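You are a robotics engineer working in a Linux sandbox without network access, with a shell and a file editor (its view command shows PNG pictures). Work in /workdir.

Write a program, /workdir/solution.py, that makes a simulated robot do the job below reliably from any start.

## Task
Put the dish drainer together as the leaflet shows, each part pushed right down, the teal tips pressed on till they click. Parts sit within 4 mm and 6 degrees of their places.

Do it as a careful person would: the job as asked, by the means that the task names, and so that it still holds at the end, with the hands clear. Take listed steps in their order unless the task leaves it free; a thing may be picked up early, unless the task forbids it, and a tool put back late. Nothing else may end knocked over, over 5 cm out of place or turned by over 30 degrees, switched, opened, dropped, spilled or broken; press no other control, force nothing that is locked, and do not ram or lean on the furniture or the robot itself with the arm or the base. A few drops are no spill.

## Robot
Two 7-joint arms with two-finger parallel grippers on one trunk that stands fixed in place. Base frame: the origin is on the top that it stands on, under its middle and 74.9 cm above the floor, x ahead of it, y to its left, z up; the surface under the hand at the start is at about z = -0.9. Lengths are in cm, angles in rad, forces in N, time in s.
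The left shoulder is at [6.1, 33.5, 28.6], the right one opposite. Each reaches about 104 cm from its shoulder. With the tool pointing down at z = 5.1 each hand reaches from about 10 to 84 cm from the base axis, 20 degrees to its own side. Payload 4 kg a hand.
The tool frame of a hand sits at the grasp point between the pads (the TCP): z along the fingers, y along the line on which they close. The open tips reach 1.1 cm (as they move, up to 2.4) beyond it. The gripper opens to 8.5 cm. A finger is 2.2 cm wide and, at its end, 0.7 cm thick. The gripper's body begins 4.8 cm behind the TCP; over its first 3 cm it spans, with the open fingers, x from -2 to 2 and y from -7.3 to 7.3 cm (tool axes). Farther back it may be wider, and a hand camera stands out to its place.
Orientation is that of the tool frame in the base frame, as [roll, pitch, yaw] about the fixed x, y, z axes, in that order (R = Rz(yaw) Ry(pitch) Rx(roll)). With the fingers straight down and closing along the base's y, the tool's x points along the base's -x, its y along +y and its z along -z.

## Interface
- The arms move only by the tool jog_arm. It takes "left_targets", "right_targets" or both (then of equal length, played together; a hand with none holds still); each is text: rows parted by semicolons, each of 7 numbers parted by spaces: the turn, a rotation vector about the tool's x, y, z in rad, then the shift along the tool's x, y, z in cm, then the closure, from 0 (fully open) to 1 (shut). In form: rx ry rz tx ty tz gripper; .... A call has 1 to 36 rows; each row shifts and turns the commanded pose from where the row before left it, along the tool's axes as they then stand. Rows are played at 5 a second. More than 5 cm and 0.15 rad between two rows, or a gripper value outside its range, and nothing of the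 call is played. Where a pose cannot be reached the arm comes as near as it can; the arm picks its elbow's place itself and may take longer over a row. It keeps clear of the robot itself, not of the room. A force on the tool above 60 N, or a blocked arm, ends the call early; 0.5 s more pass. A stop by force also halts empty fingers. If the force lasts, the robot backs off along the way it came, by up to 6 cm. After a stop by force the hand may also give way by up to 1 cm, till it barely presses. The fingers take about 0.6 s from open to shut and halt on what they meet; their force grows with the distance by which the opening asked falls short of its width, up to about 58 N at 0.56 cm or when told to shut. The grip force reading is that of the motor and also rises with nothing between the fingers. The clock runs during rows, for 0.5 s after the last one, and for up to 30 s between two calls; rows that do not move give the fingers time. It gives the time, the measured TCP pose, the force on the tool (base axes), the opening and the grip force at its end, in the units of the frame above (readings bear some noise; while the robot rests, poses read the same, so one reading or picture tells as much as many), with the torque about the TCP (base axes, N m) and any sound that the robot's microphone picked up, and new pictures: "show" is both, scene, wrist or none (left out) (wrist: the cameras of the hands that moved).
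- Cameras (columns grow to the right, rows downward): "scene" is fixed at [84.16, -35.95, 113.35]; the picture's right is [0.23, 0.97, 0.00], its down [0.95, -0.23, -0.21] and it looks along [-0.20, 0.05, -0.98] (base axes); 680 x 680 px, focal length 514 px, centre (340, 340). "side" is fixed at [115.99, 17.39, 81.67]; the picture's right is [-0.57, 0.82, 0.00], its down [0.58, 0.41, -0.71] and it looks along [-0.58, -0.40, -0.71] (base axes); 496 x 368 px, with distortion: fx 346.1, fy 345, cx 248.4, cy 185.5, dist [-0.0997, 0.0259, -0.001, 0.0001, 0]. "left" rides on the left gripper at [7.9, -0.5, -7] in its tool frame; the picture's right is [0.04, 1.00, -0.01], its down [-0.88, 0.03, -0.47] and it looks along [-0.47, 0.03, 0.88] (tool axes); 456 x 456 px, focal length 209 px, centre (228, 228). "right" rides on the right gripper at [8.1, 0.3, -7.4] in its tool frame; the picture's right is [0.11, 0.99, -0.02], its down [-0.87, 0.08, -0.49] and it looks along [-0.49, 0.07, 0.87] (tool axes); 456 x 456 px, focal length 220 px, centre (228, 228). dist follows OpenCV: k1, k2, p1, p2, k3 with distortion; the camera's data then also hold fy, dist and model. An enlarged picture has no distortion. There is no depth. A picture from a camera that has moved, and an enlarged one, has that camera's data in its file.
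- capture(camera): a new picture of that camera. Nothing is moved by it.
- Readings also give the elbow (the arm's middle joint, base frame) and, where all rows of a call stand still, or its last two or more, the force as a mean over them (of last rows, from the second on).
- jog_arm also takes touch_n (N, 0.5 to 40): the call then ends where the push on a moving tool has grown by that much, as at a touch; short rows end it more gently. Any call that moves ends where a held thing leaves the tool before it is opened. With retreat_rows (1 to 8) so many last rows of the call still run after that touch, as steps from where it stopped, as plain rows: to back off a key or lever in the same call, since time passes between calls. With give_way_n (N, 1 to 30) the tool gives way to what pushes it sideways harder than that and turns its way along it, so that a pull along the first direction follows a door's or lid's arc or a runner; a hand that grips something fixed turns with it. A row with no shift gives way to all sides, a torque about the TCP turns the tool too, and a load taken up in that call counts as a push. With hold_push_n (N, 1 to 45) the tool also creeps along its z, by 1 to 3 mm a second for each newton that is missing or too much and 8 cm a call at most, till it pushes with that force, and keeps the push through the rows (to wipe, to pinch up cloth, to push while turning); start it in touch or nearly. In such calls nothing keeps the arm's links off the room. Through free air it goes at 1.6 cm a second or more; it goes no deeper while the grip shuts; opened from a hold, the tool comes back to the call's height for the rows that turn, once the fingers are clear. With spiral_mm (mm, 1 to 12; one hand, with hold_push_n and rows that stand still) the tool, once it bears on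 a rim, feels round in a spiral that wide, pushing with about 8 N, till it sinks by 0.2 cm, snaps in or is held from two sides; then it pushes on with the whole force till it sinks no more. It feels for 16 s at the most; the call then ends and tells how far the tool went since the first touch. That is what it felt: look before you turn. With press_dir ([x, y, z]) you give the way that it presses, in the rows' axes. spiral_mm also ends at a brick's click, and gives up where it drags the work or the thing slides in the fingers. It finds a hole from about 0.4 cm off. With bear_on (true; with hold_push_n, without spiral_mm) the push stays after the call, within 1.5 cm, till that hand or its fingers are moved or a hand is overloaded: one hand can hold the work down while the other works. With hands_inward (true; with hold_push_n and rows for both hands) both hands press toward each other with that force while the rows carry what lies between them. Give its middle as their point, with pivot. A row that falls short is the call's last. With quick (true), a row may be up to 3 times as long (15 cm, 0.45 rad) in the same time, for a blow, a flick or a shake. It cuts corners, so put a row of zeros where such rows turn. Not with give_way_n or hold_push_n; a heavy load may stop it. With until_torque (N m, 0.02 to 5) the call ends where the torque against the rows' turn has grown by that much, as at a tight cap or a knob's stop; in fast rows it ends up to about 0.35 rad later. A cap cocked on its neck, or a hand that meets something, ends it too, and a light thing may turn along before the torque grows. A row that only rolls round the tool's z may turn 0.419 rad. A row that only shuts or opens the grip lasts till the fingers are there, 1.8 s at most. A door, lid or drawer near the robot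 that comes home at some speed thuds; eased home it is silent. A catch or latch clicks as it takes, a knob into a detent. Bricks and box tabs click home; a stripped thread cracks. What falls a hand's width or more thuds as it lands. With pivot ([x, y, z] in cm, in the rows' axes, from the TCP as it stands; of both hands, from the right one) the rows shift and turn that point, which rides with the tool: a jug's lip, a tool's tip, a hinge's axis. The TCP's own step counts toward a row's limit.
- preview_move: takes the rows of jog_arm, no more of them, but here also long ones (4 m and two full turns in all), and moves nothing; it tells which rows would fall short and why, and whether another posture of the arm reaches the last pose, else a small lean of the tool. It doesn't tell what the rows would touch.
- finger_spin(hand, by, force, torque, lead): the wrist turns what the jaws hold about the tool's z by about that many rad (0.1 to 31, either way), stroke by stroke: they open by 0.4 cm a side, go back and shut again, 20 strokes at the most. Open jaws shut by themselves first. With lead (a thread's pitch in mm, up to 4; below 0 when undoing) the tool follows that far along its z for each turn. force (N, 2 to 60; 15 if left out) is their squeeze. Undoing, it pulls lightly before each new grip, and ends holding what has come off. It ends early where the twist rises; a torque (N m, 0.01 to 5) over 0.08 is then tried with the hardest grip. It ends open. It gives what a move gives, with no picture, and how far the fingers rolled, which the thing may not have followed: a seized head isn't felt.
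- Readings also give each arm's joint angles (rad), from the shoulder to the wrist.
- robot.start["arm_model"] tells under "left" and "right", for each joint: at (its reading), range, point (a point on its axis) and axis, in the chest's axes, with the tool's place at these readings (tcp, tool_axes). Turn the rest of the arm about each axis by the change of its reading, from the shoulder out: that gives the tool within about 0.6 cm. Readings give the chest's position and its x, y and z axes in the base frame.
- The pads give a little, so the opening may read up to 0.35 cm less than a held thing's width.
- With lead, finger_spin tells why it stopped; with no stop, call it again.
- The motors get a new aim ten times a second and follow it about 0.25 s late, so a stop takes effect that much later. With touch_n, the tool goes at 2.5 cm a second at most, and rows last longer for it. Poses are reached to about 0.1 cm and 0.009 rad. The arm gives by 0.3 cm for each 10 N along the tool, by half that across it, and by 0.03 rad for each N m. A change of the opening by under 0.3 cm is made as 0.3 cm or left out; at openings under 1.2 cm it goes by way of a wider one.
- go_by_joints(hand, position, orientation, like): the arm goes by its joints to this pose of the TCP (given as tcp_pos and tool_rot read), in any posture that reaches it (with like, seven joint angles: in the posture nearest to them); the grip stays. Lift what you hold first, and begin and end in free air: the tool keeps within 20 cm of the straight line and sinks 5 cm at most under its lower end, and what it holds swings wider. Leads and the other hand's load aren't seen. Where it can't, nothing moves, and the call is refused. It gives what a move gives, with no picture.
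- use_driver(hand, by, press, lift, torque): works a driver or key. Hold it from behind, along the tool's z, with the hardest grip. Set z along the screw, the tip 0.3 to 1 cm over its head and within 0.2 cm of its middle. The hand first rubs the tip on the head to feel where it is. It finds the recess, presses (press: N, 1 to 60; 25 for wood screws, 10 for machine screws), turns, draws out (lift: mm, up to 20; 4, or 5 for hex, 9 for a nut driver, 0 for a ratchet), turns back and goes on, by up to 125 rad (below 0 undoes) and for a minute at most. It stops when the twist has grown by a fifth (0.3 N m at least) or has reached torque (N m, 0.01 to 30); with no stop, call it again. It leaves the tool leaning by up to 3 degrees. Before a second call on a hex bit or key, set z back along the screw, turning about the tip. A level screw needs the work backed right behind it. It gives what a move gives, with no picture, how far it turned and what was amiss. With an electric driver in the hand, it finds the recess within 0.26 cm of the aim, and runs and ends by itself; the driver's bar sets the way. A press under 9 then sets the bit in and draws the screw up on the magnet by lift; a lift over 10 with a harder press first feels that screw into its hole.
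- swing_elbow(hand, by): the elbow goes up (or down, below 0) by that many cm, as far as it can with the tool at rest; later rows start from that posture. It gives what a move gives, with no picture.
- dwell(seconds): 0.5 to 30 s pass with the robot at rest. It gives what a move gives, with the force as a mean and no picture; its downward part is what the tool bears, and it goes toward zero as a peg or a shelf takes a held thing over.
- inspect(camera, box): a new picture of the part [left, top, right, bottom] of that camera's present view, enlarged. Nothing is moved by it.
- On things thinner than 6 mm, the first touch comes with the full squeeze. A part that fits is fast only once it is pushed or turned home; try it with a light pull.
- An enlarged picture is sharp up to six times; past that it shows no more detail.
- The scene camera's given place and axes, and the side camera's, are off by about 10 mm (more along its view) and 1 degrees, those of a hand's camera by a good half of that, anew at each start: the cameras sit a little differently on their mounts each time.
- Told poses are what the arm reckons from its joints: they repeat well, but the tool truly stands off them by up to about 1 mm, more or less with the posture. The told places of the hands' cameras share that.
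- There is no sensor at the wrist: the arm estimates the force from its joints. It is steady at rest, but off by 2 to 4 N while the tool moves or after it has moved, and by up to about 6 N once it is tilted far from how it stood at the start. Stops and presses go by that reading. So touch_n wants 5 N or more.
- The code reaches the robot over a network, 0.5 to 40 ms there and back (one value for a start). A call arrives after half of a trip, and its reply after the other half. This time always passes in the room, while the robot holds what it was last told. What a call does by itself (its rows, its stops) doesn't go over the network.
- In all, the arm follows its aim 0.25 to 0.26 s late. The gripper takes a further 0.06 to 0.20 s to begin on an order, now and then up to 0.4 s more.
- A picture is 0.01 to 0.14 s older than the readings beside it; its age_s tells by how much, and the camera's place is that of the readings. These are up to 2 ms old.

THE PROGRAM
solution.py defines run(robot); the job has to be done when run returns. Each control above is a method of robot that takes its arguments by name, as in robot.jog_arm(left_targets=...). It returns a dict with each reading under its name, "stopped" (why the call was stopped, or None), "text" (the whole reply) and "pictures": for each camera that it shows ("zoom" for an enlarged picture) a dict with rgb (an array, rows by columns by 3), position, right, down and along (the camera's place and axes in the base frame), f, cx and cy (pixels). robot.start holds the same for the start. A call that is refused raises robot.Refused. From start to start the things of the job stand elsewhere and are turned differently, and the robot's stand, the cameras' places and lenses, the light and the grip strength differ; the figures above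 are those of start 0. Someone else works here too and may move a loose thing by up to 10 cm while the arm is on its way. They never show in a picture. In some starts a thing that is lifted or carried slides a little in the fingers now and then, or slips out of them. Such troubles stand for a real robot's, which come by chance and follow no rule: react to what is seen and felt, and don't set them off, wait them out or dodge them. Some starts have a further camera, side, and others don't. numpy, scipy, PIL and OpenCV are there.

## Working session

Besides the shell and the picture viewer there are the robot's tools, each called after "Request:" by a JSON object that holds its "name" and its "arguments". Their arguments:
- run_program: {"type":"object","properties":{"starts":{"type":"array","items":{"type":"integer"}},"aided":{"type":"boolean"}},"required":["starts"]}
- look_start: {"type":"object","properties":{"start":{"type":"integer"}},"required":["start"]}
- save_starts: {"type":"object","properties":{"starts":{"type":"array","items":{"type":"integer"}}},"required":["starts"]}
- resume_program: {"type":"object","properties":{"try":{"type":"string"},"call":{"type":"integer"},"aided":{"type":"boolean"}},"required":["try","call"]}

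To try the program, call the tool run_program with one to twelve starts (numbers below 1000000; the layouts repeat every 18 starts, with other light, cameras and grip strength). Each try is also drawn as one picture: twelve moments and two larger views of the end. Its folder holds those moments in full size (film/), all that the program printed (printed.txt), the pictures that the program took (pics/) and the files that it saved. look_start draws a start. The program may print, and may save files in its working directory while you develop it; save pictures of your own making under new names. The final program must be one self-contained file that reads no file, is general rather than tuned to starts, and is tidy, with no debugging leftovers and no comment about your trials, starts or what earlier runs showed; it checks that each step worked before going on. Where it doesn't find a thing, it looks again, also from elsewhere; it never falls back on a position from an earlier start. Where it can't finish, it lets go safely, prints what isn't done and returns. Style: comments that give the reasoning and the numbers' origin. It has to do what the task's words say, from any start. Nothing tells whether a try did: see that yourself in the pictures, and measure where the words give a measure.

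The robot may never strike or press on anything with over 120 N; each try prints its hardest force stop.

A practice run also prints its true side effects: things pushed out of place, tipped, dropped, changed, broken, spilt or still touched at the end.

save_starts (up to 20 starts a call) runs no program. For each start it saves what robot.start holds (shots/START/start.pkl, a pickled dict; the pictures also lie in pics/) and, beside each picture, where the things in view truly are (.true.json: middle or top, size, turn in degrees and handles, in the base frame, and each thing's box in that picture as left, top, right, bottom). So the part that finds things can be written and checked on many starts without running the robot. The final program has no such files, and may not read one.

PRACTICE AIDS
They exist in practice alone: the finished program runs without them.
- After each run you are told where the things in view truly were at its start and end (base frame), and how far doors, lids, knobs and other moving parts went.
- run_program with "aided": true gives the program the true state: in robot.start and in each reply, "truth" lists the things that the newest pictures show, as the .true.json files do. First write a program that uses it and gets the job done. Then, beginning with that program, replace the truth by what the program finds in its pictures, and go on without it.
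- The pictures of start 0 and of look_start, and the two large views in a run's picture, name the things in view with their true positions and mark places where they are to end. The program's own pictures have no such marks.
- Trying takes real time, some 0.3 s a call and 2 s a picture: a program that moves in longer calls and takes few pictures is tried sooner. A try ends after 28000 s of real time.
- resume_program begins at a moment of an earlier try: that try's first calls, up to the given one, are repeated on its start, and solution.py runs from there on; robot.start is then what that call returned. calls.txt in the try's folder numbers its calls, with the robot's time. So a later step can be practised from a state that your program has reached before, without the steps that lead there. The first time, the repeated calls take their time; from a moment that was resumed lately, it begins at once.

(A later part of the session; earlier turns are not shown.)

Request:
{"name": "run_program", "arguments": {"starts": [92,93,94,95,96,97,99,100,101,102,103,104]}}

```text
start 92: the program ran to its end; ended at 2388 s after 2077 calls; force stops 0; side effects: dr peg2 on the floor; picture: runs/057_start92/film.png
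truly, at the start (base frame, cm): drainer base middle [42.2, 2.1, 0.8], turned 84.0 degrees; tall black hoop middle [58.5, -34.1, 4.7], turned 156.0 degrees; tall black hoop middle [44.1, -32.7, 4.7], turned 48.0 degrees; tall black hoop middle [45.3, -26.9, 4.7], turned -106.0 degrees; low teal hoop middle [52.1, -24.5, 3.1], turned -75.0 degrees; low teal hoop middle [47.0, -38.0, 3.1], turned 59.0 degrees; low teal hoop middle [53.9, -31.3, 3.1], turned 116.0 degrees; black peg middle [56.8, 29.2, 4.2], turned 178.0 degrees; black peg middle [50.5, 29.9, 4.2], turned 10.0 degrees; black peg middle [46.2, 30.1, 4.2], turned -125.0 degrees; black peg middle [43.2, 30.9, 4.2], turned -161.0 degrees; cutlery holder middle [48.3, 41.1, 3.8], turned 93.0 degrees; black divider middle [59.7, 38.3, 4.7], turned 73.0 degrees; teal tip middle [58.4, 32.7, 0.6], turned 27.0 degrees; teal tip middle [52.5, 33.9, 0.6], turned -62.0 degrees; teal tip middle [48.3, 34.7, 0.6], turned 58.0 degrees
truly, at the end (base frame, cm): drainer base middle [42.2, 2.1, 0.8], turned 84.0 degrees; tall black hoop middle [38.2, -9.6, 5.5], turned 84.0 degrees; tall black hoop middle [38.4, -7.0, 5.5], turned 85.0 degrees; tall black hoop middle [38.7, -4.3, 5.5], turned -96.0 degrees; low teal hoop middle [39.5, 3.5, 3.9], turned -96.0 degrees; low teal hoop middle [39.0, -1.7, 3.9], turned 84.0 degrees; low teal hoop middle [39.3, 0.9, 3.9], turned 84.0 degrees; black peg middle [48.3, 0.5, 5.0], turned 142.0 degrees; black peg middle [47.7, -4.6, 5.0], turned -25.0 degrees; black peg middle [76.9, 31.9, -73.5], turned -135.0 degrees; black peg middle [47.2, -9.8, 5.0], turned 148.0 degrees; cutlery holder middle [40.4, 11.8, 4.6], turned 84.0 degrees; black divider middle [40.4, 11.8,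 6.0], turned -96.0 degrees; teal tip middle [58.4, 32.6, 0.6], turned 27.0 degrees; teal tip middle [52.5, 33.9, 0.6], turned -62.0 degrees; teal tip middle [48.3, 34.7, 0.6], turned 58.0 degrees
Trying anew, as the left arm stopped in row 11 (left hand): the held thing left the tool; the commanded pose is now the measured one.
Trying anew, as no peg was found that can be taken.
Trying anew, as no peg was found that can be taken.
Trying anew, as no peg was found that can be taken.
Trying anew, as no peg was found that can be taken.
Trying anew, as no peg was found that can be taken.
Trying anew, as no peg was found that can be taken.
Trying anew, as no peg was found that can be taken.
Trying anew, as no peg was found that can be taken.
Trying anew, as no peg was found that can be taken.
Trying anew, as no peg was found that can be taken.
Trying anew, as no peg was found that can be taken.
Trying anew, as no peg was found that can be taken.
Giving up, as a peg could not be fitted.
Not fitted: 1 x peg, 4 x tip

start 93: the program ran to its end; ended at 1137 s after 879 calls; force stops 0; side effects: none; picture: runs/057_start93/film.png
truly, at the start (base frame, cm): drainer base middle [56.9, 0.9, 1.4], turned 101.0 degrees; tall black hoop middle [65.4, -32.3, 5.4], turned -102.0 degrees; tall black hoop middle [73.8, -27.8, 5.4], turned 165.0 degrees; tall black hoop middle [59.7, -21.8, 5.4], turned 111.0 degrees; low teal hoop middle [71.6, -24.1, 3.7], turned 164.0 degrees; low teal hoop middle [64.0, -26.0, 3.7], turned -48.0 degrees; low teal hoop middle [68.3, -20.0, 3.7], turned -59.0 degrees; black peg middle [67.6, 29.2, 4.9], turned -153.0 degrees; black peg middle [60.0, 31.2, 4.9], turned -98.0 degrees; black peg middle [54.8, 27.3, 4.9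], turned 107.0 degrees; black peg middle [50.4, 27.9, 4.9], turned 154.0 degrees; cutlery holder middle [53.7, 39.6, 4.4], turned 137.0 degrees; black divider middle [63.2, 42.2, 5.5], turned 103.0 degrees; teal tip middle [62.7, 33.8, 1.2], turned 30.0 degrees; teal tip middle [59.9, 35.0, 1.2], turned -79.0 degrees; teal tip middle [54.9, 33.1, 1.2], turned 75.0 degrees
truly, at the end (base frame, cm): drainer base middle [56.9, 0.9, 1.4], turned 101.0 degrees; tall black hoop middle [56.0, -9.1, 6.3], turned -78.0 degrees; tall black hoop middle [56.5, -11.7, 6.3], turned 101.0 degrees; tall black hoop middle [55.5, -6.5, 6.3], turned 101.0 degrees; low teal hoop middle [54.9, -3.8, 4.6], turned 102.0 degrees; low teal hoop middle [54.4, -1.2, 4.6], turned -78.0 degrees; low teal hoop middle [53.8, 1.5, 4.6], turned -79.0 degrees; black peg middle [64.4, -4.0, 5.7], turned 173.0 degrees; black peg middle [65.4, -9.2, 5.7], turned -132.0 degrees; black peg middle [62.3, 6.4, 5.7], turned 88.0 degrees; black peg middle [63.3, 1.2, 5.8], turned 121.0 degrees; cutlery holder middle [52.2, 9.8, 5.3], turned 101.0 degrees; black divider middle [52.2, 9.8, 6.7], turned 101.0 degrees; teal tip middle [64.4, -4.0, 10.3], turned 61.0 degrees; teal tip middle [63.2, 1.3, 10.4], turned -22.0 degrees; teal tip middle [65.4, -9.2, 10.3], turned 99.0 degrees
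Trying anew, as the right arm stopped in row 4 (right hand): the held thing left the tool; the commanded pose is now the measured one.
The dish drainer is put together.

start 94: the program ran to its end; ended at 1201 s after 918 calls; force stops 1, the hardest at 60 N; side effects: none; picture: runs/057_start94/film.png
truly, at the start (base frame, cm): drainer base middle [60.7, -4.0, 1.1], turned 100.0 degrees; tall black hoop middle [69.9, -44.1, 5.5], turned -58.0 degrees; tall black hoop middle [75.5, -35.0, 5.5], turned -74.0 degrees; tall black hoop middle [63.1, -33.1, 5.5], turned 139.0 degrees; low teal hoop middle [78.8, -39.3, 3.6], turned 137.0 degrees; low teal hoop middle [65.3, -38.1, 3.6], turned -11.0 degrees; low teal hoop middle [71.9, -26.5, 3.6], turned 159.0 degrees; black peg middle [69.5, 20.2, 4.9], turned -50.0 degrees; black peg middle [65.1, 21.0, 4.9], turned -43.0 degrees; black peg middle [58.9, 19.0, 4.9], turned 123.0 degrees; black peg middle [54.2, 16.8, 4.9], turned -31.0 degrees; cutlery holder middle [54.1, 29.1, 4.4], turned 16.0 degrees; black divider middle [67.6, 33.3, 5.5], turned 105.0 degrees; teal tip middle [70.3, 24.9, 0.9], turned -41.0 degrees; teal tip middle [63.5, 25.0, 0.9], turned -139.0 degrees; teal tip middle [58.0, 21.8, 0.9], turned -155.0 degrees
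truly, at the end (base frame, cm): drainer base middle [60.5, -4.1, 1.1], turned 100.0 degrees; tall black hoop middle [59.1, -14.9, 6.4], turned -80.0 degrees; tall black hoop middle [59.6, -17.8, 6.4], turned -80.0 degrees; tall black hoop middle [58.6, -12.0, 6.5], turned 100.0 degrees; low teal hoop middle [58.1, -9.2, 4.7], turned 100.0 degrees; low teal hoop middle [57.7, -6.3, 4.7], turned -80.0 degrees; low teal hoop middle [57.2, -3.4, 4.6], turned 100.0 degrees; black peg middle [66.4, 1.7, 5.8], turned -57.0 degrees; black peg middle [67.4, -4.0, 5.8], turned -63.0 degrees; black peg middle [68.4, -9.6, 5.8], turned 102.0 degrees; black peg middle [69.3, -15.2, 5.8], turned -67.0 degrees; cutlery holder middle [55.7, 5.6, 5.3], turned 100.0 degrees; black divider middle [55.7, 5.6, 6.9], turned 100.0 degrees; teal tip middle [70.4, 24.9, 0.9], turned -41.0 degrees; teal tip middle [67.5, -4.0, 11.6], turned -115.0 degrees; teal tip middle [68.4, -9.6, 10.7], turned 112.0 degrees
Trying anew, as the holder is no longer where it was.
Trying anew, as the top of the tip cannot be reached.
Trying anew, as the top of the tip cannot be reached.
Trying anew, as the top of the tip cannot be reached.
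Trying anew, as the top of the tip cannot be reached.
Trying anew, as the top of the tip cannot be reached.
Trying anew, as the top of the tip cannot be reached.
Trying anew, as the top of the tip cannot be reached.
Trying anew, as the top of the tip cannot be reached.
Trying anew, as the top of the tip cannot be reached.
Trying anew, as the top of the tip cannot be reached.
Trying anew, as the top of the tip cannot be reached.
Giving up, as a tip could not be fitted.
Not fitted: 2 x tip

start 95: the program ran to its end; ended at 1088 s after 846 calls; force stops 0; side effects: none; picture: runs/057_start95/film.png
truly, at the start (base frame, cm): drainer base middle [46.0, -3.8, 0.7], turned 94.0 degrees; tall black hoop middle [46.9, -35.3, 4.9], turned 56.0 degrees; tall black hoop middle [54.9, -43.0, 4.9], turned -133.0 degrees; tall black hoop middle [58.2, -31.1, 4.9], turned 30.0 degrees; low teal hoop middle [55.5, -40.2, 3.1], turned -128.0 degrees; low teal hoop middle [43.3, -39.4, 3.1], turned 57.0 degrees; low teal hoop middle [46.7, -27.3, 3.1], turned -104.0 degrees; black peg middle [62.9, 19.1, 4.3], turned 67.0 degrees; black peg middle [57.5, 17.5, 4.3], turned -89.0 degrees; black peg middle [52.2, 18.1, 4.3], turned 49.0 degrees; black peg middle [48.3, 16.9, 4.3], turned -173.0 degrees; cutlery holder middle [53.5, 32.3, 3.9], turned -94.0 degrees; black divider middle [63.8, 30.5, 4.9], turned 88.0 degrees; teal tip middle [62.9, 23.2, 0.6], turned -172.0 degrees; teal tip middle [59.2, 21.5, 0.6], turned 156.0 degrees; teal tip middle [54.9, 21.7, 0.6], turned 61.0 degrees
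truly, at the end (base frame, cm): drainer base middle [45.9, -4.0, 0.7], turned 94.0 degrees; tall black hoop middle [43.5, -11.4, 5.8], turned 94.0 degrees; tall black hoop middle [43.6, -14.1, 5.8], turned -85.0 degrees; tall black hoop middle [43.9, -16.9, 5.8], turned 95.0 degrees; low teal hoop middle [43.2, -8.6, 4.0], turned -85.0 degrees; low teal hoop middle [43.0, -5.8, 4.0], turned 95.0 degrees; low teal hoop middle [42.8, -3.0, 4.0], turned -85.0 degrees; black peg middle [52.1, 1.0, 5.2], turned 145.0 degrees; black peg middle [52.4, -4.5, 5.2], turned -97.0 degrees; black peg middle [53.3, -15.4, 5.2], turned 25.0 degrees; black peg middle [52.9, -9.9, 5.2], turned 162.0 degrees; cutlery holder middle [42.1, 5.7, 4.8], turned -86.0 degrees; black divider middle [42.1, 5.7, 6.2], turned 95.0 degrees; teal tip middle [53.3, -15.4, 9.9], turned -147.0 degrees; teal tip middle [52.1, 1.0, 9.9], turned 164.0 degrees; teal tip middle [52.4, -4.4, 9.9], turned 172.0 degrees
Trying anew, as the holder is no longer where it was.
Trying anew, as the left arm stopped in row 4 (left hand): the held thing left the tool; the commanded pose is now the measured one.
Trying anew, as a peg near the peg has been moved.
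The dish drainer is put together.

start 96: the program ran to its end; ended at 1120 s after 861 calls; force stops 0; side effects: none; picture: runs/057_start96/film.png
truly, at the start (base frame, cm): drainer base middle [48.2, -2.1, 1.4], turned -23.0 degrees; tall black hoop middle [40.1, -40.9, 5.4], turned -153.0 degrees; tall black hoop middle [49.4, -42.8, 5.4], turned -29.0 degrees; tall black hoop middle [47.1, -50.3, 5.4], turned -120.0 degrees; low teal hoop middle [43.7, -35.7, 3.7], turned 61.0 degrees; low teal hoop middle [38.0, -45.6, 3.7], turned -146.0 degrees; low teal hoop middle [53.8, -37.5, 3.7], turned 46.0 degrees; black peg middle [60.5, 10.5, 4.9], turned -144.0 degrees; black peg middle [53.6, 13.4, 4.9], turned -84.0 degrees; black peg middle [50.3, 15.9, 4.9], turned 10.0 degrees; black peg middle [49.8, 19.0, 4.9], turned 172.0 degrees; cutlery holder middle [57.2, 25.9, 4.4], turned 158.0 degrees; black divider middle [66.5, 21.1, 5.5], turned 57.0 degrees; teal tip middle [63.6, 15.8, 1.2], turned -155.0 degrees; teal tip middle [58.4, 18.5, 1.2], turned -27.0 degrees; teal tip middle [55.4, 18.3, 1.2], turned 42.0 degrees
truly, at the end (base frame, cm): drainer base middle [48.2, -2.0, 1.4], turned -24.0 degrees; tall black hoop middle [40.5, 4.5, 6.3], turned -24.0 degrees; tall black hoop middle [38.1, 5.6, 6.4], turned -24.0 degrees; tall black hoop middle [43.0, 3.4, 6.3], turned -24.0 degrees; low teal hoop middle [50.4, 0.1, 4.6], turned 156.0 degrees; low teal hoop middle [48.0, 1.3, 4.7], turned -24.0 degrees; low teal hoop middle [45.5, 2.3, 4.6], turned 156.0 degrees; black peg middle [35.0, -3.2, 5.7], turned -138.0 degrees; black peg middle [39.9, -5.3, 5.8], turned -132.0 degrees; black peg middle [44.7, -7.5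, 5.8], turned 20.0 degrees; black peg middle [49.6, -9.6, 5.8], turned 149.0 degrees; cutlery holder middle [58.2, -3.3, 5.3], turned -23.0 degrees; black divider middle [58.2, -3.3, 6.7], turned -23.0 degrees; teal tip middle [49.6, -9.6, 10.3], turned -117.0 degrees; teal tip middle [39.9, -5.3, 10.3], turned 38.0 degrees; teal tip middle [35.0, -3.2, 10.3], turned 107.0 degrees
The dish drainer is put together.

start 97: the program ran to its end; ended at 1203 s after 879 calls; force stops 0; side effects: none; picture: runs/057_start97/film.png
truly, at the start (base frame, cm): drainer base middle [40.5, -18.2, 0.9], turned 79.0 degrees; tall black hoop middle [40.9, -60.6, 4.8], turned -33.0 degrees; tall black hoop middle [43.4, -55.1, 4.8], turned -95.0 degrees; tall black hoop middle [41.7, -50.2, 4.8], turned -126.0 degrees; low teal hoop middle [50.6, -60.8, 3.2], turned 75.0 degrees; low teal hoop middle [51.9, -54.9, 3.2], turned 19.0 degrees; low teal hoop middle [51.9, -49.0, 3.2], turned -148.0 degrees; black peg middle [62.4, -1.3, 4.3], turned 36.0 degrees; black peg middle [57.8, -0.2, 4.3], turned -62.0 degrees; black peg middle [54.6, 1.9, 4.3], turned -96.0 degrees; black peg middle [48.6, 2.0, 4.3], turned 177.0 degrees; cutlery holder middle [55.2, 11.5, 3.9], turned 48.0 degrees; black divider middle [65.5, 10.4, 4.9], turned 82.0 degrees; teal tip middle [61.8, 4.1, 0.7], turned -122.0 degrees; teal tip middle [57.3, 2.7, 0.7], turned 143.0 degrees; teal tip middle [53.3, 6.4, 0.7], turned -106.0 degrees
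truly, at the end (base frame, cm): drainer base middle [40.4, -18.2, 0.9], turned 78.0 degrees; tall black hoop middle [35.7, -26.9, 5.7], turned 78.0 degrees; tall black hoop middle [35.1, -29.5, 5.7], turned -101.0 degrees; tall black hoop middle [36.2, -24.3, 5.7], turned -102.0 degrees; low teal hoop middle [37.8, -16.5, 4.0], turned 78.0 degrees; low teal hoop middle [36.8, -21.7, 4.0], turned 78.0 degrees; low teal hoop middle [37.3, -19.1, 4.0], turned -102.0 degrees; black peg middle [45.2, -25.5, 5.2], turned 25.0 degrees; black peg middle [44.2, -30.6, 5.2], turned -74.0 degrees; black peg middle [46.3, -20.4, 5.2], turned -124.0 degrees; black peg middle [47.4, -15.4, 5.2], turned 150.0 degrees; cutlery holder middle [39.5, -8.4, 4.7], turned 78.0 degrees; black divider middle [39.5, -8.5, 6.1], turned 78.0 degrees; teal tip middle [46.3, -20.4, 9.6], turned -79.0 degrees; teal tip middle [45.2, -25.5, 9.6], turned 12.0 degrees; teal tip middle [44.1, -30.6, 9.6], turned 164.0 degrees
Trying anew, as the right arm stopped in row 12 (right hand): the held thing left the tool; the commanded pose is now the measured one.
The dish drainer is put together.

start 99: the program ran to its end; ended at 982 s after 757 calls; force stops 0; side effects: none; picture: runs/057_start99/film.png
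truly, at the start (base frame, cm): drainer base middle [48.1, 2.8, 1.2], turned 89.0 degrees; tall black hoop middle [55.2, -17.8, 5.3], turned -128.0 degrees; tall black hoop middle [42.3, -24.3, 5.3], turned -60.0 degrees; tall black hoop middle [55.4, -25.1, 5.3], turned 72.0 degrees; low teal hoop middle [44.7, -32.0, 3.6], turned 74.0 degrees; low teal hoop middle [44.4, -19.5, 3.6], turned 116.0 degrees; low teal hoop middle [53.7, -29.7, 3.6], turned -88.0 degrees; black peg middle [59.9, 26.9, 4.7], turned -36.0 degrees; black peg middle [55.9, 27.4, 4.7], turned -116.0 degrees; black peg middle [52.5, 24.9, 4.7], turned -117.0 degrees; black peg middle [44.1, 28.9, 4.7], turned -12.0 degrees; cutlery holder middle [50.4, 37.7, 4.3], turned -103.0 degrees; black divider middle [61.8, 37.8, 5.3], turned 84.0 degrees; teal tip middle [60.4, 31.6, 1.0], turned 140.0 degrees; teal tip middle [55.7, 30.5, 1.0], turned -53.0 degrees; teal tip middle [53.0, 29.3, 1.0], turned 44.0 degrees
truly, at the end (base frame, cm): drainer base middle [48.1, 2.8, 1.2], turned 89.0 degrees; tall black hoop middle [44.9, -7.0, 6.2], turned -91.0 degrees; tall black hoop middle [45.0, -4.2, 6.2], turned -91.0 degrees; tall black hoop middle [44.9, -9.6, 6.2], turned -91.0 degrees; low teal hoop middle [45.2, 4.1, 4.5], turned 89.0 degrees; low teal hoop middle [45.1, -1.4, 4.5], turned 89.0 degrees; low teal hoop middle [45.1, 1.3, 4.5], turned -91.0 degrees; black peg middle [54.7, 7.1, 5.6], turned -68.0 degrees; black peg middle [54.6, 1.7, 5.6], turned -147.0 degrees; black peg middle [54.3, -9.1, 5.6], turned -148.0 degrees; black peg middle [54.4, -3.7, 5.6], turned -44.0 degrees; cutlery holder middle [45.4, 12.8, 5.2], turned -91.0 degrees; black divider middle [45.4, 12.8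, 6.6], turned -91.0 degrees; teal tip middle [54.6, 1.7, 10.3], turned 169.0 degrees; teal tip middle [54.4, -3.7, 10.3], turned -10.0 degrees; teal tip middle [54.7, 7.1, 10.3], turned 72.0 degrees
Trying anew, as the right arm stopped in row 4 (right hand): the held thing left the tool; the commanded pose is now the measured one.
The dish drainer is put together.

start 100: the program ran to its end; ended at 1040 s after 806 calls; force stops 0; side effects: none; picture: runs/057_start100/film.png
truly, at the start (base frame, cm): drainer base middle [49.2, -2.9, 1.2], turned 88.0 degrees; tall black hoop middle [53.6, -42.0, 5.5], turned -97.0 degrees; tall black hoop middle [65.6, -37.7, 5.5], turned -123.0 degrees; tall black hoop middle [53.6, -34.6, 5.5], turned -66.0 degrees; low teal hoop middle [63.1, -31.2, 3.7], turned 92.0 degrees; low teal hoop middle [61.8, -27.2, 3.7], turned 102.0 degrees; low teal hoop middle [52.7, -28.4, 3.7], turned -59.0 degrees; black peg middle [68.1, 21.8, 5.0], turned 20.0 degrees; black peg middle [59.4, 21.5, 5.0], turned 163.0 degrees; black peg middle [56.5, 20.4, 5.0], turned -88.0 degrees; black peg middle [51.3, 20.7, 5.0], turned 129.0 degrees; cutlery holder middle [56.3, 32.9, 4.5], turned 114.0 degrees; black divider middle [67.3, 32.8, 5.6], turned 87.0 degrees; teal tip middle [67.0, 27.6, 1.0], turned 149.0 degrees; teal tip middle [62.8, 24.6, 1.0], turned 19.0 degrees; teal tip middle [55.8, 26.0, 1.0], turned 82.0 degrees
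truly, at the end (base frame, cm): drainer base middle [49.0, -3.1, 1.2], turned 88.0 degrees; tall black hoop middle [45.6, -10.5, 6.5], turned -92.0 degrees; tall black hoop middle [45.5, -16.2, 6.6], turned -91.0 degrees; tall black hoop middle [45.5, -13.3, 6.5], turned -92.0 degrees; low teal hoop middle [45.7, -7.6, 4.7], turned 88.0 degrees; low teal hoop middle [45.9, -1.7, 4.7], turned 88.0 degrees; low teal hoop middle [45.8, -4.6, 4.7], turned -92.0 degrees; black peg middle [56.0, 1.3, 5.9], turned 3.0 degrees; black peg middle [55.6, -10.1, 5.9], turned 117.0 degrees; black peg middle [55.8, -4.4, 5.9], turned -105.0 degrees; black peg middle [55.3, -15.8, 5.9], turned 97.0 degrees; cutlery holder middle [46.2, 7.4, 5.4], turned 88.0 degrees; black divider middle [46.2, 7.4, 6.9], turned -92.0 degrees; teal tip middle [55.8, -4.4, 10.9], turned -109.0 degrees; teal tip middle [55.3, -15.8, 10.8], turned 91.0 degrees; teal tip middle [55.6, -10.1, 10.8], turned 141.0 degrees
The dish drainer is put together.

start 101: the program ran to its end; ended at 1103 s after 802 calls; force stops 0; side effects: none; picture: runs/057_start101/film.png
truly, at the start (base frame, cm): drainer base middle [56.1, -5.5, 1.1], turned 111.0 degrees; tall black hoop middle [67.7, -40.3, 5.4], turned -58.0 degrees; tall black hoop middle [79.2, -32.5, 5.4], turned -15.0 degrees; tall black hoop middle [66.4, -26.9, 5.4], turned -88.0 degrees; low teal hoop middle [79.6, -38.0, 3.6], turned 130.0 degrees; low teal hoop middle [66.1, -31.3, 3.6], turned 79.0 degrees; low teal hoop middle [76.1, -24.3, 3.6], turned -97.0 degrees; black peg middle [68.2, 19.8, 4.8], turned 53.0 degrees; black peg middle [62.8, 23.2, 4.8], turned -65.0 degrees; black peg middle [57.1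, 21.1, 4.8], turned -143.0 degrees; black peg middle [53.5, 20.1, 4.8], turned -135.0 degrees; cutlery holder middle [56.2, 33.7, 4.4], turned -101.0 degrees; black divider middle [65.5, 34.4, 5.5], turned 104.0 degrees; teal tip middle [68.3, 27.5, 0.9], turned -4.0 degrees; teal tip middle [61.2, 26.2, 0.9], turned -118.0 degrees; teal tip middle [57.9, 24.9, 0.9], turned -55.0 degrees
truly, at the end (base frame, cm): drainer base middle [56.1, -5.5, 1.1], turned 111.0 degrees; tall black hoop middle [56.9, -16.3, 6.3], turned -69.0 degrees; tall black hoop middle [57.9, -19.1, 6.3], turned -69.0 degrees; tall black hoop middle [55.8, -13.6, 6.3], turned -69.0 degrees; low teal hoop middle [54.8, -10.9, 4.6], turned 110.0 degrees; low teal hoop middle [53.8, -8.2, 4.5], turned 111.0 degrees; low teal hoop middle [52.7, -5.5, 4.5], turned -69.0 degrees; black peg middle [62.9, -4.1, 5.8], turned 30.0 degrees; black peg middle [60.9, 1.3, 5.8], turned -73.0 degrees; black peg middle [64.9, -9.4, 5.8], turned -168.0 degrees; black peg middle [66.9, -14.7, 5.8], turned -160.0 degrees; cutlery holder middle [49.4, 3.1, 5.3], turned -69.0 degrees; black divider middle [49.4, 3.1, 6.8], turned 110.0 degrees; teal tip middle [64.9, -9.4, 10.7], turned 1.0 degrees; teal tip middle [62.9, -4.1, 10.7], turned -66.0 degrees; teal tip middle [60.9, 1.3, 10.7], turned -33.0 degrees
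The dish drainer is put together.

start 102: the program ran to its end; ended at 995 s after 746 calls; force stops 0; side effects: none; picture: runs/057_start102/film.png
truly, at the start (base frame, cm): drainer base middle [51.2, -11.8, 0.9], turned 82.0 degrees; tall black hoop middle [46.3, -44.3, 5.0], turned 116.0 degrees; tall black hoop middle [57.1, -42.3, 5.0], turned -115.0 degrees; tall black hoop middle [48.5, -39.9, 5.0], turned 105.0 degrees; low teal hoop middle [58.9, -47.2, 3.2], turned -134.0 degrees; low teal hoop middle [50.7, -33.0, 3.2], turned 80.0 degrees; low teal hoop middle [57.8, -37.1, 3.2], turned -87.0 degrees; black peg middle [65.6, 11.7, 4.4], turned 153.0 degrees; black peg middle [62.5, 13.7, 4.4], turned 105.0 degrees; black peg middle [59.1, 14.0, 4.4], turned 117.0 degrees; black peg middle [52.1, 18.2, 4.4], turned 107.0 degrees; cutlery holder middle [62.0, 26.9, 4.0], turned -86.0 degrees; black divider middle [70.9, 23.6, 5.0], turned 69.0 degrees; teal tip middle [70.0, 16.9, 0.7], turned -151.0 degrees; teal tip middle [62.3, 17.2, 0.7], turned 48.0 degrees; teal tip middle [58.2, 21.4, 0.7], turned 116.0 degrees
truly, at the end (base frame, cm): drainer base middle [51.2, -11.7, 0.9], turned 83.0 degrees; tall black hoop middle [47.1, -21.1, 5.9], turned 82.0 degrees; tall black hoop middle [47.4, -18.4, 5.9], turned -97.0 degrees; tall black hoop middle [46.7, -23.8, 5.9], turned 83.0 degrees; low teal hoop middle [48.1, -12.9, 4.2], turned -97.0 degrees; low teal hoop middle [48.5, -10.2, 4.1], turned 83.0 degrees; low teal hoop middle [47.7, -15.6, 4.1], turned -97.0 degrees; black peg middle [58.2, -8.2, 5.3], turned 131.0 degrees; black peg middle [57.6, -13.6, 5.3], turned 82.0 degrees; black peg middle [56.9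, -18.9, 5.3], turned 80.0 degrees; black peg middle [56.1, -24.3, 5.3], turned 69.0 degrees; cutlery holder middle [49.6, -1.6, 4.9], turned -98.0 degrees; black divider middle [49.6, -1.6, 6.3], turned -98.0 degrees; teal tip middle [58.2, -8.2, 9.9], turned -83.0 degrees; teal tip middle [56.9, -18.9, 9.9], turned -67.0 degrees; teal tip middle [56.1, -24.3, 9.9], turned 34.0 degrees
The dish drainer is put together.

start 103: the program ran to its end; ended at 1177 s after 848 calls; force stops 0; side effects: none; picture: runs/057_start103/film.png
truly, at the start (base frame, cm): drainer base middle [52.3, -9.9, 0.8], turned 89.0 degrees; tall black hoop middle [48.8, -40.1, 5.1], turned 7.0 degrees; tall black hoop middle [59.8, -41.2, 5.1], turned 0.0 degrees; tall black hoop middle [60.3, -31.8, 5.1], turned 86.0 degrees; low teal hoop middle [58.8, -47.6, 3.3], turned -97.0 degrees; low teal hoop middle [47.7, -46.1, 3.3], turned -120.0 degrees; low teal hoop middle [48.6, -33.7, 3.3], turned 92.0 degrees; black peg middle [70.7, 13.3, 4.5], turned -76.0 degrees; black peg middle [65.8, 11.9, 4.5], turned 31.0 degrees; black peg middle [60.7, 14.0, 4.5], turned -33.0 degrees; black peg middle [55.0, 14.0, 4.5], turned 17.0 degrees; cutlery holder middle [57.9, 25.3, 4.1], turned -100.0 degrees; black divider middle [71.3, 24.6, 5.2], turned 87.0 degrees; teal tip middle [69.0, 16.5, 0.6], turned 170.0 degrees; teal tip middle [65.8, 15.5, 0.6], turned 107.0 degrees; teal tip middle [62.1, 18.5, 0.6], turned 76.0 degrees
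truly, at the end (base frame, cm): drainer base middle [52.3, -9.9, 0.8], turned 89.0 degrees; tall black hoop middle [49.0, -20.2, 6.1], turned 89.0 degrees; tall black hoop middle [49.0, -23.1, 6.0], turned 89.0 degrees; tall black hoop middle [49.1, -17.3, 6.0], turned 89.0 degrees; low teal hoop middle [49.2, -8.6, 4.2], turned -91.0 degrees; low teal hoop middle [49.1, -14.4, 4.2], turned -91.0 degrees; low teal hoop middle [49.2, -11.5, 4.2], turned 89.0 degrees; black peg middle [59.2, -5.4, 5.5], turned -91.0 degrees; black peg middle [59.0, -16.7, 5.5], turned 1.0 degrees; black peg middle [59.1, -11.1, 5.5], turned -63.0 degrees; black peg middle [59.0, -22.4, 5.5], turned -13.0 degrees; cutlery holder middle [49.3, 0.5, 5.0], turned -91.0 degrees; black divider middle [49.3, 0.5, 6.5], turned -91.0 degrees; teal tip middle [59.1, -11.1, 10.3], turned -145.0 degrees; teal tip middle [59.0, -16.7, 10.4], turned 2.0 degrees; teal tip middle [59.0, -22.3, 10.4], turned 1.0 degrees
Trying anew, as the divider is no longer where it was.
The dish drainer is put together.

start 104: the program ran to its end; ended at 2943 s after 2060 calls; force stops 0; side effects: none; picture: runs/057_start104/film.png
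truly, at the start (base frame, cm): drainer base middle [55.1, 6.4, 1.0], turned 92.0 degrees; tall black hoop middle [57.3, -27.6, 5.0], turned -137.0 degrees; tall black hoop middle [69.6, -20.5, 5.0], turned 135.0 degrees; tall black hoop middle [61.6, -16.3, 5.0], turned -91.0 degrees; low teal hoop middle [68.7, -30.7, 3.3], turned 57.0 degrees; low teal hoop middle [60.0, -23.1, 3.3], turned -160.0 degrees; low teal hoop middle [67.8, -25.3, 3.3], turned 96.0 degrees; black peg middle [64.1, 36.6, 4.4], turned 18.0 degrees; black peg middle [61.8, 33.7, 4.4], turned -151.0 degrees; black peg middle [55.5, 29.2, 4.4], turned 130.0 degrees; black peg middle [52.0, 30.0, 4.4], turned 51.0 degrees; cutlery holder middle [50.1, 39.5, 4.0], turned -26.0 degrees; black divider middle [56.7, 46.1, 5.0], turned 126.0 degrees; teal tip middle [59.9, 42.1, 0.8], turned -9.0 degrees; teal tip middle [59.0, 36.5, 0.8], turned 62.0 degrees; teal tip middle [55.0, 34.7, 0.8], turned 63.0 degrees
truly, at the end (base frame, cm): drainer base middle [55.1, 6.4, 1.0], turned 91.0 degrees; tall black hoop middle [52.5, -3.3, 5.8], turned -89.0 degrees; tall black hoop middle [52.5, -5.9, 5.8], turned 91.0 degrees; tall black hoop middle [52.4, -0.6, 5.8], turned -89.0 degrees; low teal hoop middle [52.2, 7.4, 4.1], turned 92.0 degrees; low teal hoop middle [52.2, 4.8, 4.1], turned -89.0 degrees; low teal hoop middle [52.3, 2.1, 4.1], turned 91.0 degrees; black peg middle [64.1, 36.6, 4.4], turned 18.0 degrees; black peg middle [61.8, 33.7, 4.4], turned -151.0 degrees; black peg middle [55.5, 29.2, 4.4], turned 130.0 degrees; black peg middle [52.0, 30.0, 4.4], turned 51.0 degrees; cutlery holder middle [51.9, 15.9, 4.9], turned -89.0 degrees; black divider middle [52.1, 11.5, 10.5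], turned -89.0 degrees; teal tip middle [59.9, 42.1, 0.8], turned -9.0 degrees; teal tip middle [59.0, 36.5, 0.8], turned 62.0 degrees; teal tip middle [55.0, 34.7, 0.8], turned 63.0 degrees
Trying anew, as the left arm stopped in row 14 (left hand): the held thing left the tool; the commanded pose is now the measured one.
Trying anew, as no divider was found that can be taken.
Trying anew, as no divider was found that can be taken.
Trying anew, as no divider was found that can be taken.
Trying anew, as no divider was found that can be taken.
Trying anew, as no divider was found that can be taken.
Trying anew, as no divider was found that can be taken.
Trying anew, as no divider was found that can be taken.
Trying anew, as no divider was found that can be taken.
Trying anew, as no divider was found that can be taken.
Trying anew, as no divider was found that can be taken.
Trying anew, as no divider was found that can be taken.
Giving up, as a divider could not be fitted.
Not fitted: 1 x divider, 4 x peg, 4 x tip
```

```bash
cd /workdir; awk '/PLAN 13/{f=1} f' runs/057_start94/dev.txt | grep -v -e "jog_arm.*touch" -e " push " -e pre-grasp | cut -c8-140 | head -40; awk '/PLAN 14/{f=1} f' runs/057_start94/dev.txt | grep " push " | cut -c8-100 | head -12
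```

```text
#806 === PLAN 13 tip right cost 2.0 at [57.979 21.813  0.065] lean 0.31 0.31 open 3.4 [0.    0.    2.142]
#806   lookout 1 [34.01 59.01 39.57]
#816 gripped 1.72 of 1.76 [-0.7, 1.6, 1.4] [-0.048  0.05   0.06 ]
#819   lookout 0 [56.343 18.516 32.   ]
#824   sight 2 1.72 peg 0.88/109 base 0.88/423 tip 1.00/33 [-0.08 -0.02  0.06] [-0.001  0.003 -0.   ]
#827   sight 2 1.72 peg 0.90/101 base 0.90/439 tip 1.00/33 [0.01 0.01 0.02] [-0.007  0.002 -0.001]
#829   touch 0.84 [ 0.025 -0.013  0.843] [-2.5, 0.8, -0.6]
#837   ease 0.0 [ 0.035 -0.063  0.603] [-3.1, 1.1, 1.3]
#845   CHECK 0.97 0 [ 0.015 -0.02   0.802] tilt 0.008 tip base [60.442 -4.174 -0.496]
#845 === TAMP 13 tip right
#850   CHECK 0.99 0 [-0.021 -0.027  0.838] tilt 0.010 tip base [60.489 -4.166 -0.428]
#854   touch 0.78 [-0.041  0.003  0.782] [-2.3, 1.9, 0.8]
#866    > jog_arm {'hold_push_n': np.float64(30.0), 'press_dir': [0.014534213029240206, -0.022157956942556196, 0.9996488291373886]} s
#868   ease 0.0 [-0.031 -0.007  0.032] [-2.6, 0.8, 0.6]
#874   CHECK 0.99 0 [ 0.008 -0.016 -0.03 ] tilt 0.003 tip base [60.472 -4.178 -0.403]
#874 === PLAN 14 tip left cost 1.7 at [63.545 25.037  0.06 ] lean 0.16 0.16 open 3.4 [0.    0.    2.142]
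#876   lookout 1 [ 45.194 -16.917  32.   ]
#886 gripped 1.76 of 1.76 [0.1, 1.1, 1.6] [ 0.133 -0.112  0.027]
#891   BASE refound 0.7200772200772201 [ 0.024  0.119 -0.01 ] 0.0031526033391560127
#893   sight 2 1.76 peg 0.98/179 base 0.73/458 tip 1.00/32 [ 0.01 -0.02  0.02] [ 0.003 -0.004  0.001]
#896   sight 2 1.76 peg 0.99/162 base 0.76/394 tip 1.00/34 [-0.    0.03 -0.  ] [ 0.002  0.006 -0.   ]
#898   touch 0.86 [ 0.113 -0.013  0.859] [0.4, 0.4, 1.6]
#906   ease 0.0 [-0.007  0.037  0.779] [0.0, 0.1, 1.7]
#914   CHECK 1.00 0 [0.058 0.002 0.766] tilt 0.018 tip base [60.493 -4.109 -0.528]
#914 === TAMP 14 tip None
#914 TROUBLE the top of the tip cannot be reached
#914 === TAMP 14 tip None
#914 TROUBLE the top of the tip cannot be reached
#914 === TAMP 14 tip None
#914 TROUBLE the top of the tip cannot be reached
#914 === TAMP 14 tip None
#914 TROUBLE the top of the tip cannot be reached
#914 === TAMP 14 tip None
#914 TROUBLE the top of the tip cannot be reached
#914 === TAMP 14 tip None
#914 TROUBLE the top of the tip cannot be reached
#914 === TAMP 14 tip None
#914 TROUBLE the top of the tip cannot be reached
#914 === TAMP 14 tip None
#914 TROUBLE the top of the tip cannot be reached
#899   push 2 [0.033 0.017 0.819] [-0.1, 0.3, 2.6] 1.76 [ 0.005 -0.001 -0.001]
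#900   push 5 [-0.007  0.037  0.769] [0.0, 1.0, 4.4] 1.76 [ 0.003 -0.004 -0.001]
#901   push 8 [-0.007  0.077  0.699] [0.8, 0.1, 7.7] 1.76 [-0.002 -0.002  0.001]
#902   push 10 [0.013 0.057 0.659] [0.7, 0.2, 10.1] 1.76 [-0.     0.001 -0.   ]
#903   push 12 [-0.007  0.067  0.649] [1.9, 0.3, 12.2] 1.76 [-0.002 -0.002  0.001]
#904   push 14 [0.003 0.057 0.649] [0.7, 1.0, 14.3] 1.76 [-0.004 -0.003 -0.   ]
```

```bash
cd /workdir; sed -n 118,276p src/h_plan.py
```

```text
    def crowding(self, hand, tool, wanted):
        """A cost for how near the hand comes to other parts (wanted cm is ample) and to the ground."""
        def gap(balls):
            local = apply(inverse(tool), balls[:, :3])
            near = (abs(local[:, :2]) < np.minimum([4, 8] - local[:, 2:], 12)).all(1) & (local[:, 2] < 3.5)
            return (hand.distance(local[near]) - balls[near, 3]).min(initial=9)

        corners = apply(tool, hand.corners())
        to_ground = min(self.ground.distance(corners[corners[:, 2] < self.scene.table + 4]).min(initial=9),
                        corners[:, 2].min() - self.scene.table)
        passed = np.r_[self.parts, self.parts + np.append(APPROACH * tool[:3, 2], 0)]   # as the approach meets them
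        to_parts = gap(passed) if to_ground > 0.08 else 0
        if to_parts < 0.1 or (to_ground := min(to_ground, gap(self.low))) < 0.08:
            return np.inf
        return (6 * max(0, 1 - to_parts / wanted) ** 2 + 3 * max(0, 1 - to_ground / 0.3) ** 2
                + 3 * (gap(self.clutter) < 0))


class Planner:
    """Weighs the ways to move a part. Costs add up; 0 is an upright hand with room to spare."""

    def __init__(self, rig):
        self.rig, self.scene = rig, rig.scene
        self.shunned = []   # tool poses at which taking a part has failed

    def lifted(self, tool, load=None):
        """The tool pose at the height where the hand and a part in it just clear everything."""
        scene = self.scene
        points = apply(tool, np.r_[HAND_CLOUD, scene.shape(load).corners()] if load else HAND_CLOUD)
        perched = [scene.shape(part).corners()[:, 2].max() + 0.6 for part in scene.loose()]
        skyline = np.maximum(max([scene.table + OVER_KIT * scene.scale, *perched]), scene.leaflet_top(points))
        return raised(tool, (skyline - points[:, 2]).max())

    def strain(self, arm, tool, foot):
        """A cost for how hard a pose, and the lift from it, are on the arm, and for risking the leaflet."""
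        top = raised(tool, self.scene.table + OVER_KIT * self.scene.scale - foot)
        if (arm.stretch(top) > ARM_REACH + 1.5      # the lift may slant a little
                or not all(map(arm.reaches, (tool, before(tool), arm.within_reach(top))))):
            return np.inf
        cloud, tips = apply(tool, HAND_CLOUD), apply(tool, FINGER_TIPS)
        failures = sum(length(apply(other, FINGER_TIPS) - tips).max() < 0.8 for other in self.shunned)
        return (slant(tool) + 0.1 * arm.twist(tool) ** 2 + 0.012 * max(0, arm.stretch(top) - 66) ** 2 + 3 * failures
                + 1.5 * np.clip(self.scene.leaflet_top(cloud) - cloud[:, 2] - 2, 0, 7).max())

    def best_pose(self, arm, room, grasp, hands, wanted, budget, yaw=None):
        """The cheapest (cost, tool pose, opening) for a grasp in a room, among (opening, its cost, shape)."""
        best = (budget, None, None)
        tools = [(self.strain(arm, tool, room.foot) + (0 if yaw is None else wrap(yaw_of(tool) - yaw) ** 2), tool)
                 for tool in room.tools(grasp)]
        for opening, cost, hand in hands:
            for strain, tool in sorted(tools, key=lambda entry: entry[0]):
                if cost + strain < best[0]:
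                    best = min(best, (cost + strain + room.crowding(hand, tool, wanted), tool, opening),
                               key=lambda entry: entry[0])
        return best

    def plan(self, parts, goal, budget=16.0, ways=None):
        """The cheapest way to take one of the parts to a goal pose, or None."""
        scene, best = self.scene, None
        hand = functools.cache(scene.hand)
        closing = functools.cache(lambda side, *openings: Shape.joined([hand(side, opening) for opening in openings]))
        for part in parts:
            here, there = Room(scene, part, part.frame), Room(scene, part, goal)
            own = scene.shape(part, np.eye(4)).skin(0.5)
            options = [(grasp.cost + sum(slant(room.tools(grasp)).min(initial=np.inf) for room in (here, there)), grasp)
                       for grasp in ways or grasps(part.kind, scene.scale, has_fallen(part.frame))]
            for (least, grasp), arm in itertools.product(sorted(options, key=lambda option: option[0]),
                                                         self.rig.arms.values()):
                if least >= budget:
                    break
                local = apply(inverse(grasp.tool), own[:, :3])
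                openings = [(min(grasp.width + 2 * gap, WIDE), risk) for gap, risk in ((0.8, 0), (0.5, 0.5), (0.3, 2))]
                hands = [(opening, risk, closing(arm.side, opening, grasp.width)) for opening, risk in openings
                         if (hand(arm.side, opening).distance(local) - own[:, 3]).min() > 0.2]
                # Reaching across to the other arm's side crowds the arm that is to watch.
                across = arm is self.rig.nearest(part.frame[:3, 3])[1]
                cost = grasp.cost + 0.5 * across + 4 * here.covered
                first, pick, opening = self.best_pose(arm, here, grasp, hands, 1.0, budget - cost)
                if pick is None:
                    continue
                # The fingers hide a tip, unless the gap between them faces the watching camera.
                yaw = np.sign(arm.shoulder[1]) if part.kind == "tip" and not has_fallen(part.frame) else None
                parting = [(grasp.width + LET_GO, 0, hand(arm.side, grasp.width + LET_GO))]
                second, put, _ = self.best_pose(arm, there, grasp, parting, 0.2, budget - cost - first, yaw)
                if put is not None:
                    budget, pick, put = cost + first + second, inverse(part.frame) @ pick, inverse(goal) @ put
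                    best = Plan(budget, part, arm, grasp, opening, pick, put, goal)
        return best

    def relay(self, part, goal, spot):
        """A plan to put a part on a free spot, so that it can be taken from there to the goal."""
        quarters = {"holder": (0, 1), "tip": (0, 1)}.get(part.kind, (1,))    # the others do not stand by themselves
        stops = []
        for quarter, yaw in itertools.product(quarters, np.arange(8) * np.pi / 4):
            stop = self.resting(part, spot, turned(z=yaw) @ turned(x=quarter * np.pi / 2))
            now, part.frame = part.frame, stop
            onward = self.plan([part], goal, AWKWARD)
            part.frame = now
            stops += [(onward.cost, stop)] if onward else []
        best, budget = None, 24.0
        for onward, stop in sorted(stops, key=lambda entry: entry[0]):
            if plan := self.plan([part], stop, min(budget - onward, 16)):
                best, budget = plan, plan.cost + onward - 0.5
        return best

    def removal(self, part, spot):
        """A plan to set a part down on a free spot as it is; it is freer there, and may topple into a better pose."""
        stops = (self.resting(part, spot, turned(z=yaw) @ part.frame) for yaw in np.arange(4) * np.pi / 2)
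        return next(filter(None, (self.plan([part], stop) for stop in stops)), None)

    def rough_removal(self, tip, spot):
        """A removal that pinches a cornered tip from any side, like a ball: it is 1.7 to 2.2 cm across every way."""
        scene, lying, ways = self.scene, tip.frame, []
        middle, width = scene.middle("tip"), 2.0 * scene.scale
        for lean, aside, depth in itertools.product(np.arange(-3, 4) * 0.3, np.arange(-2, 3) * 0.42, (0.6, 0.3, 0)):
            contact = np.array([aside, 0, finger_reach(width) - depth])
            tool = middle @ pointing_down((0, 0, -0.1), 0, lean) @ pose(-contact)
            ways.append(Grasp(2 * abs(aside) + 4 * (0.6 - depth), tool, contact, width, 0.45))
        tip.frame = ball = pose(scene.centre(tip)) @ inverse(middle)
        plan = self.plan([tip], pose(spot + 0.4 * UP), ways=ways)
        tip.frame = lying
        return plan and plan._replace(pick=inverse(lying) @ ball @ plan.pick)

    def resting(self, part, spot, turn):
        """The pose in which a part, turned so, has its middle over a spot and just touches it."""
        frame = pose(spot, turn[:3, :3]) @ inverse(self.scene.middle(part.kind))
        balls = self.scene.shape(part, frame).skin(0.4)
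        return raised(frame, spot[2] - (balls[:, 2] - balls[:, 3]).min())

    def lookout(self, arm, part, frame, tools):
        """A pose from which this arm's camera best watches the other arm work.

        The other hand passes through the tool poses and at the last has the part at frame.
        Its own camera sees the part from one side only; the second view should add the rest.
        """
        scene, worker = self.scene, self.rig.other(arm)
        shape, target = scene.shape(part, frame), frame[:3, 3]
        cover = [scene.shape(t) for t in scene.things if t is not part] + [scene.hand(worker.side, 1.2).at(tools[-1])]
        swept = np.concatenate([worker.skeleton(joints) for joints in worker.postures(worker.path(tools))[::-3]])

        def information(eye):
            slope = Edges(shape, cover, eye, 0.15 if part.kind == "tip" else 0.3).slope(frame) / [1, 1, 1, 5, 5, 5]
            return slope.T @ slope * min(1, 45 / length(eye - target)) ** 2

        known = information(apply(tools[-1], scene.brackets[worker.side][:3, 3])) + 0.2 * np.eye(6)
        options = [(0, arm.aim)] * self.rig.sees(arm.side, target)
        for azimuth, distance in itertools.product(np.sign(arm.shoulder[1]) * np.arange(0.5, 2.7, 0.21), (28, 38, 50)):
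            eye = np.append(target[:2] + distance * np.array([np.cos(azimuth), np.sin(azimuth)]), 38)
            tool = arm.looking_at(target, eye, arm.bearing(eye) + np.clip(wrap(azimuth - arm.bearing(eye)), -1, 1))
            tool[2, 3] = OVER_LEAFLET
            if arm.reaches(tool) and length(tool[:2, 3] - arm.shoulder[:2]) > 25 and tool[0, 3] > 15:
                options.append((0.4, tool))
        options = [(cost + np.log(np.linalg.inv(known + information(apply(tool, scene.brackets[arm.side][:3, 3])))
                                  .diagonal()[:5].sum()), tool) for cost, tool in options]
        for _, tool in sorted(options, key=lambda option: option[0]):
            joints = arm.postures(arm.path([tool]))[-1]
            if tool[2, 3] > OVER_LEAFLET - 3 and length(arm.skeleton(joints)[:, None] - swept).min() > 17:
                return tool
        return Survey.home(arm)
```

```bash
cd /workdir; awk '/PLAN 7/{f=1} f' runs/057_start104/dev.txt | grep -v -e "jog_arm.*touch" -e pre-grasp | cut -c8-150 | head -26; ls runs/057_start104/film | tail -4
```

```text
#364 === PLAN 7 divider left cost 0.3 at [56.659 46.033  0.034] lean 0.01 0.00 open 2.0 [0.    0.    1.038]
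#373 gripped 0.35 of 0.38 [-2.4, -1.1, 1.0] [ 0.066 -0.05  -0.01 ]
#376    > jog_arm {} stopped in row 14 (left hand): the held thing left the tool; the commanded pose is now the {}
#376 TROUBLE the left arm stopped in row 14 (left hand): the held thing left the tool; the commanded pose is now the measured one
#377   DROPPED at [52.03 15.91 22.18]
#404 SEARCH [52.037, 15.987] 182 20
#404    guesses divider [0.79 0.78 0.78 0.76 0.74 0.74 0.74 0.74 0.72 0.71]
#404    fallen divider 0.47 289 [45.228 12.99   0.541] up [ 0.983 -0.027 -0.182] overlap 0.00 gap -1.60
#404    fallen divider 0.43 395 [45.352 11.478  2.117] up [-0.996  0.054  0.066] overlap 0.00 gap 0.10
#404    fallen divider 0.43 495 [35.779  9.273  1.407] up [-0.945  0.325  0.043] overlap 0.00 gap -0.39
#404    fallen divider 0.28 428 [34.831  9.659  4.21 ] up [-0.529 -0.198 -0.825] overlap 0.00 gap 0.06
#404    fallen divider 0.24 392 [53.209 15.88   6.703] up [-0.167  0.175  0.97 ] overlap 0.00 gap 0.74
#404    fallen divider 0.22 376 [53.247 15.848  6.521] up [-0.183  0.161  0.97 ] overlap 0.00 gap 0.53
#404    fallen divider 0.22 476 [33.951  9.869  2.353] up [-0.812 -0.484 -0.326] overlap 0.00 gap 0.21
#404    fallen divider 0.2 534 [34.37  11.326  1.723] up [-0.949  0.309  0.058] overlap 0.00 gap -0.15
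#404    fallen divider 0.15 528 [52.802 15.486  6.622] up [-0.423 -0.257 -0.869] overlap 0.02 gap 1.04
#404    fallen divider 0.12 554 [51.135 14.58   7.366] up [ 0.304  0.112 -0.946] overlap 0.00 gap 1.54
#429 SEARCH [55.147, 6.361] 202 20
#429    guesses divider [0.77 0.76 0.76 0.76 0.74 0.74 0.73 0.73 0.71 0.71]
#429    fallen divider 0.59 386 [45.515 -0.924  1.176] up [ 0.998 -0.03   0.061] overlap 0.00 gap -0.84
#429    fallen divider 0.53 388 [45.344  6.119  1.121] up [-0.976  0.033  0.215] overlap 0.00 gap -1.60
#429    fallen divider 0.5 389 [45.492 -0.736  1.459] up [0.986 0.03  0.164] overlap 0.00 gap -1.03
#429    fallen divider 0.44 413 [45.258  5.557  2.525] up [-0.998  0.035 -0.056] overlap 0.00 gap 0.66
#429    fallen divider 0.44 415 [45.29   4.335  2.568] up [ 0.998 -0.037 -0.056] overlap 0.00 gap 0.70
#429    fallen divider 0.43 412 [45.289  4.351  2.558] up [ 0.998 -0.037 -0.06 ] overlap 0.00 gap 0.68
#429    fallen divider 0.21 379 [50.469 15.804  7.029] up [-0.087  0.116  0.989] overlap 0.00 gap 1.13
08_1608s.png
09_1991s.png
10_2474s.png
11_2943s.png
```

```bash
cd /workdir; awk '/PLAN 11/{f=1} f' runs/057_start92/dev.txt | grep -v -e "jog_arm.*touch" -e pre-grasp | cut -c8-170 | head -8
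```

```text
(no output)
```

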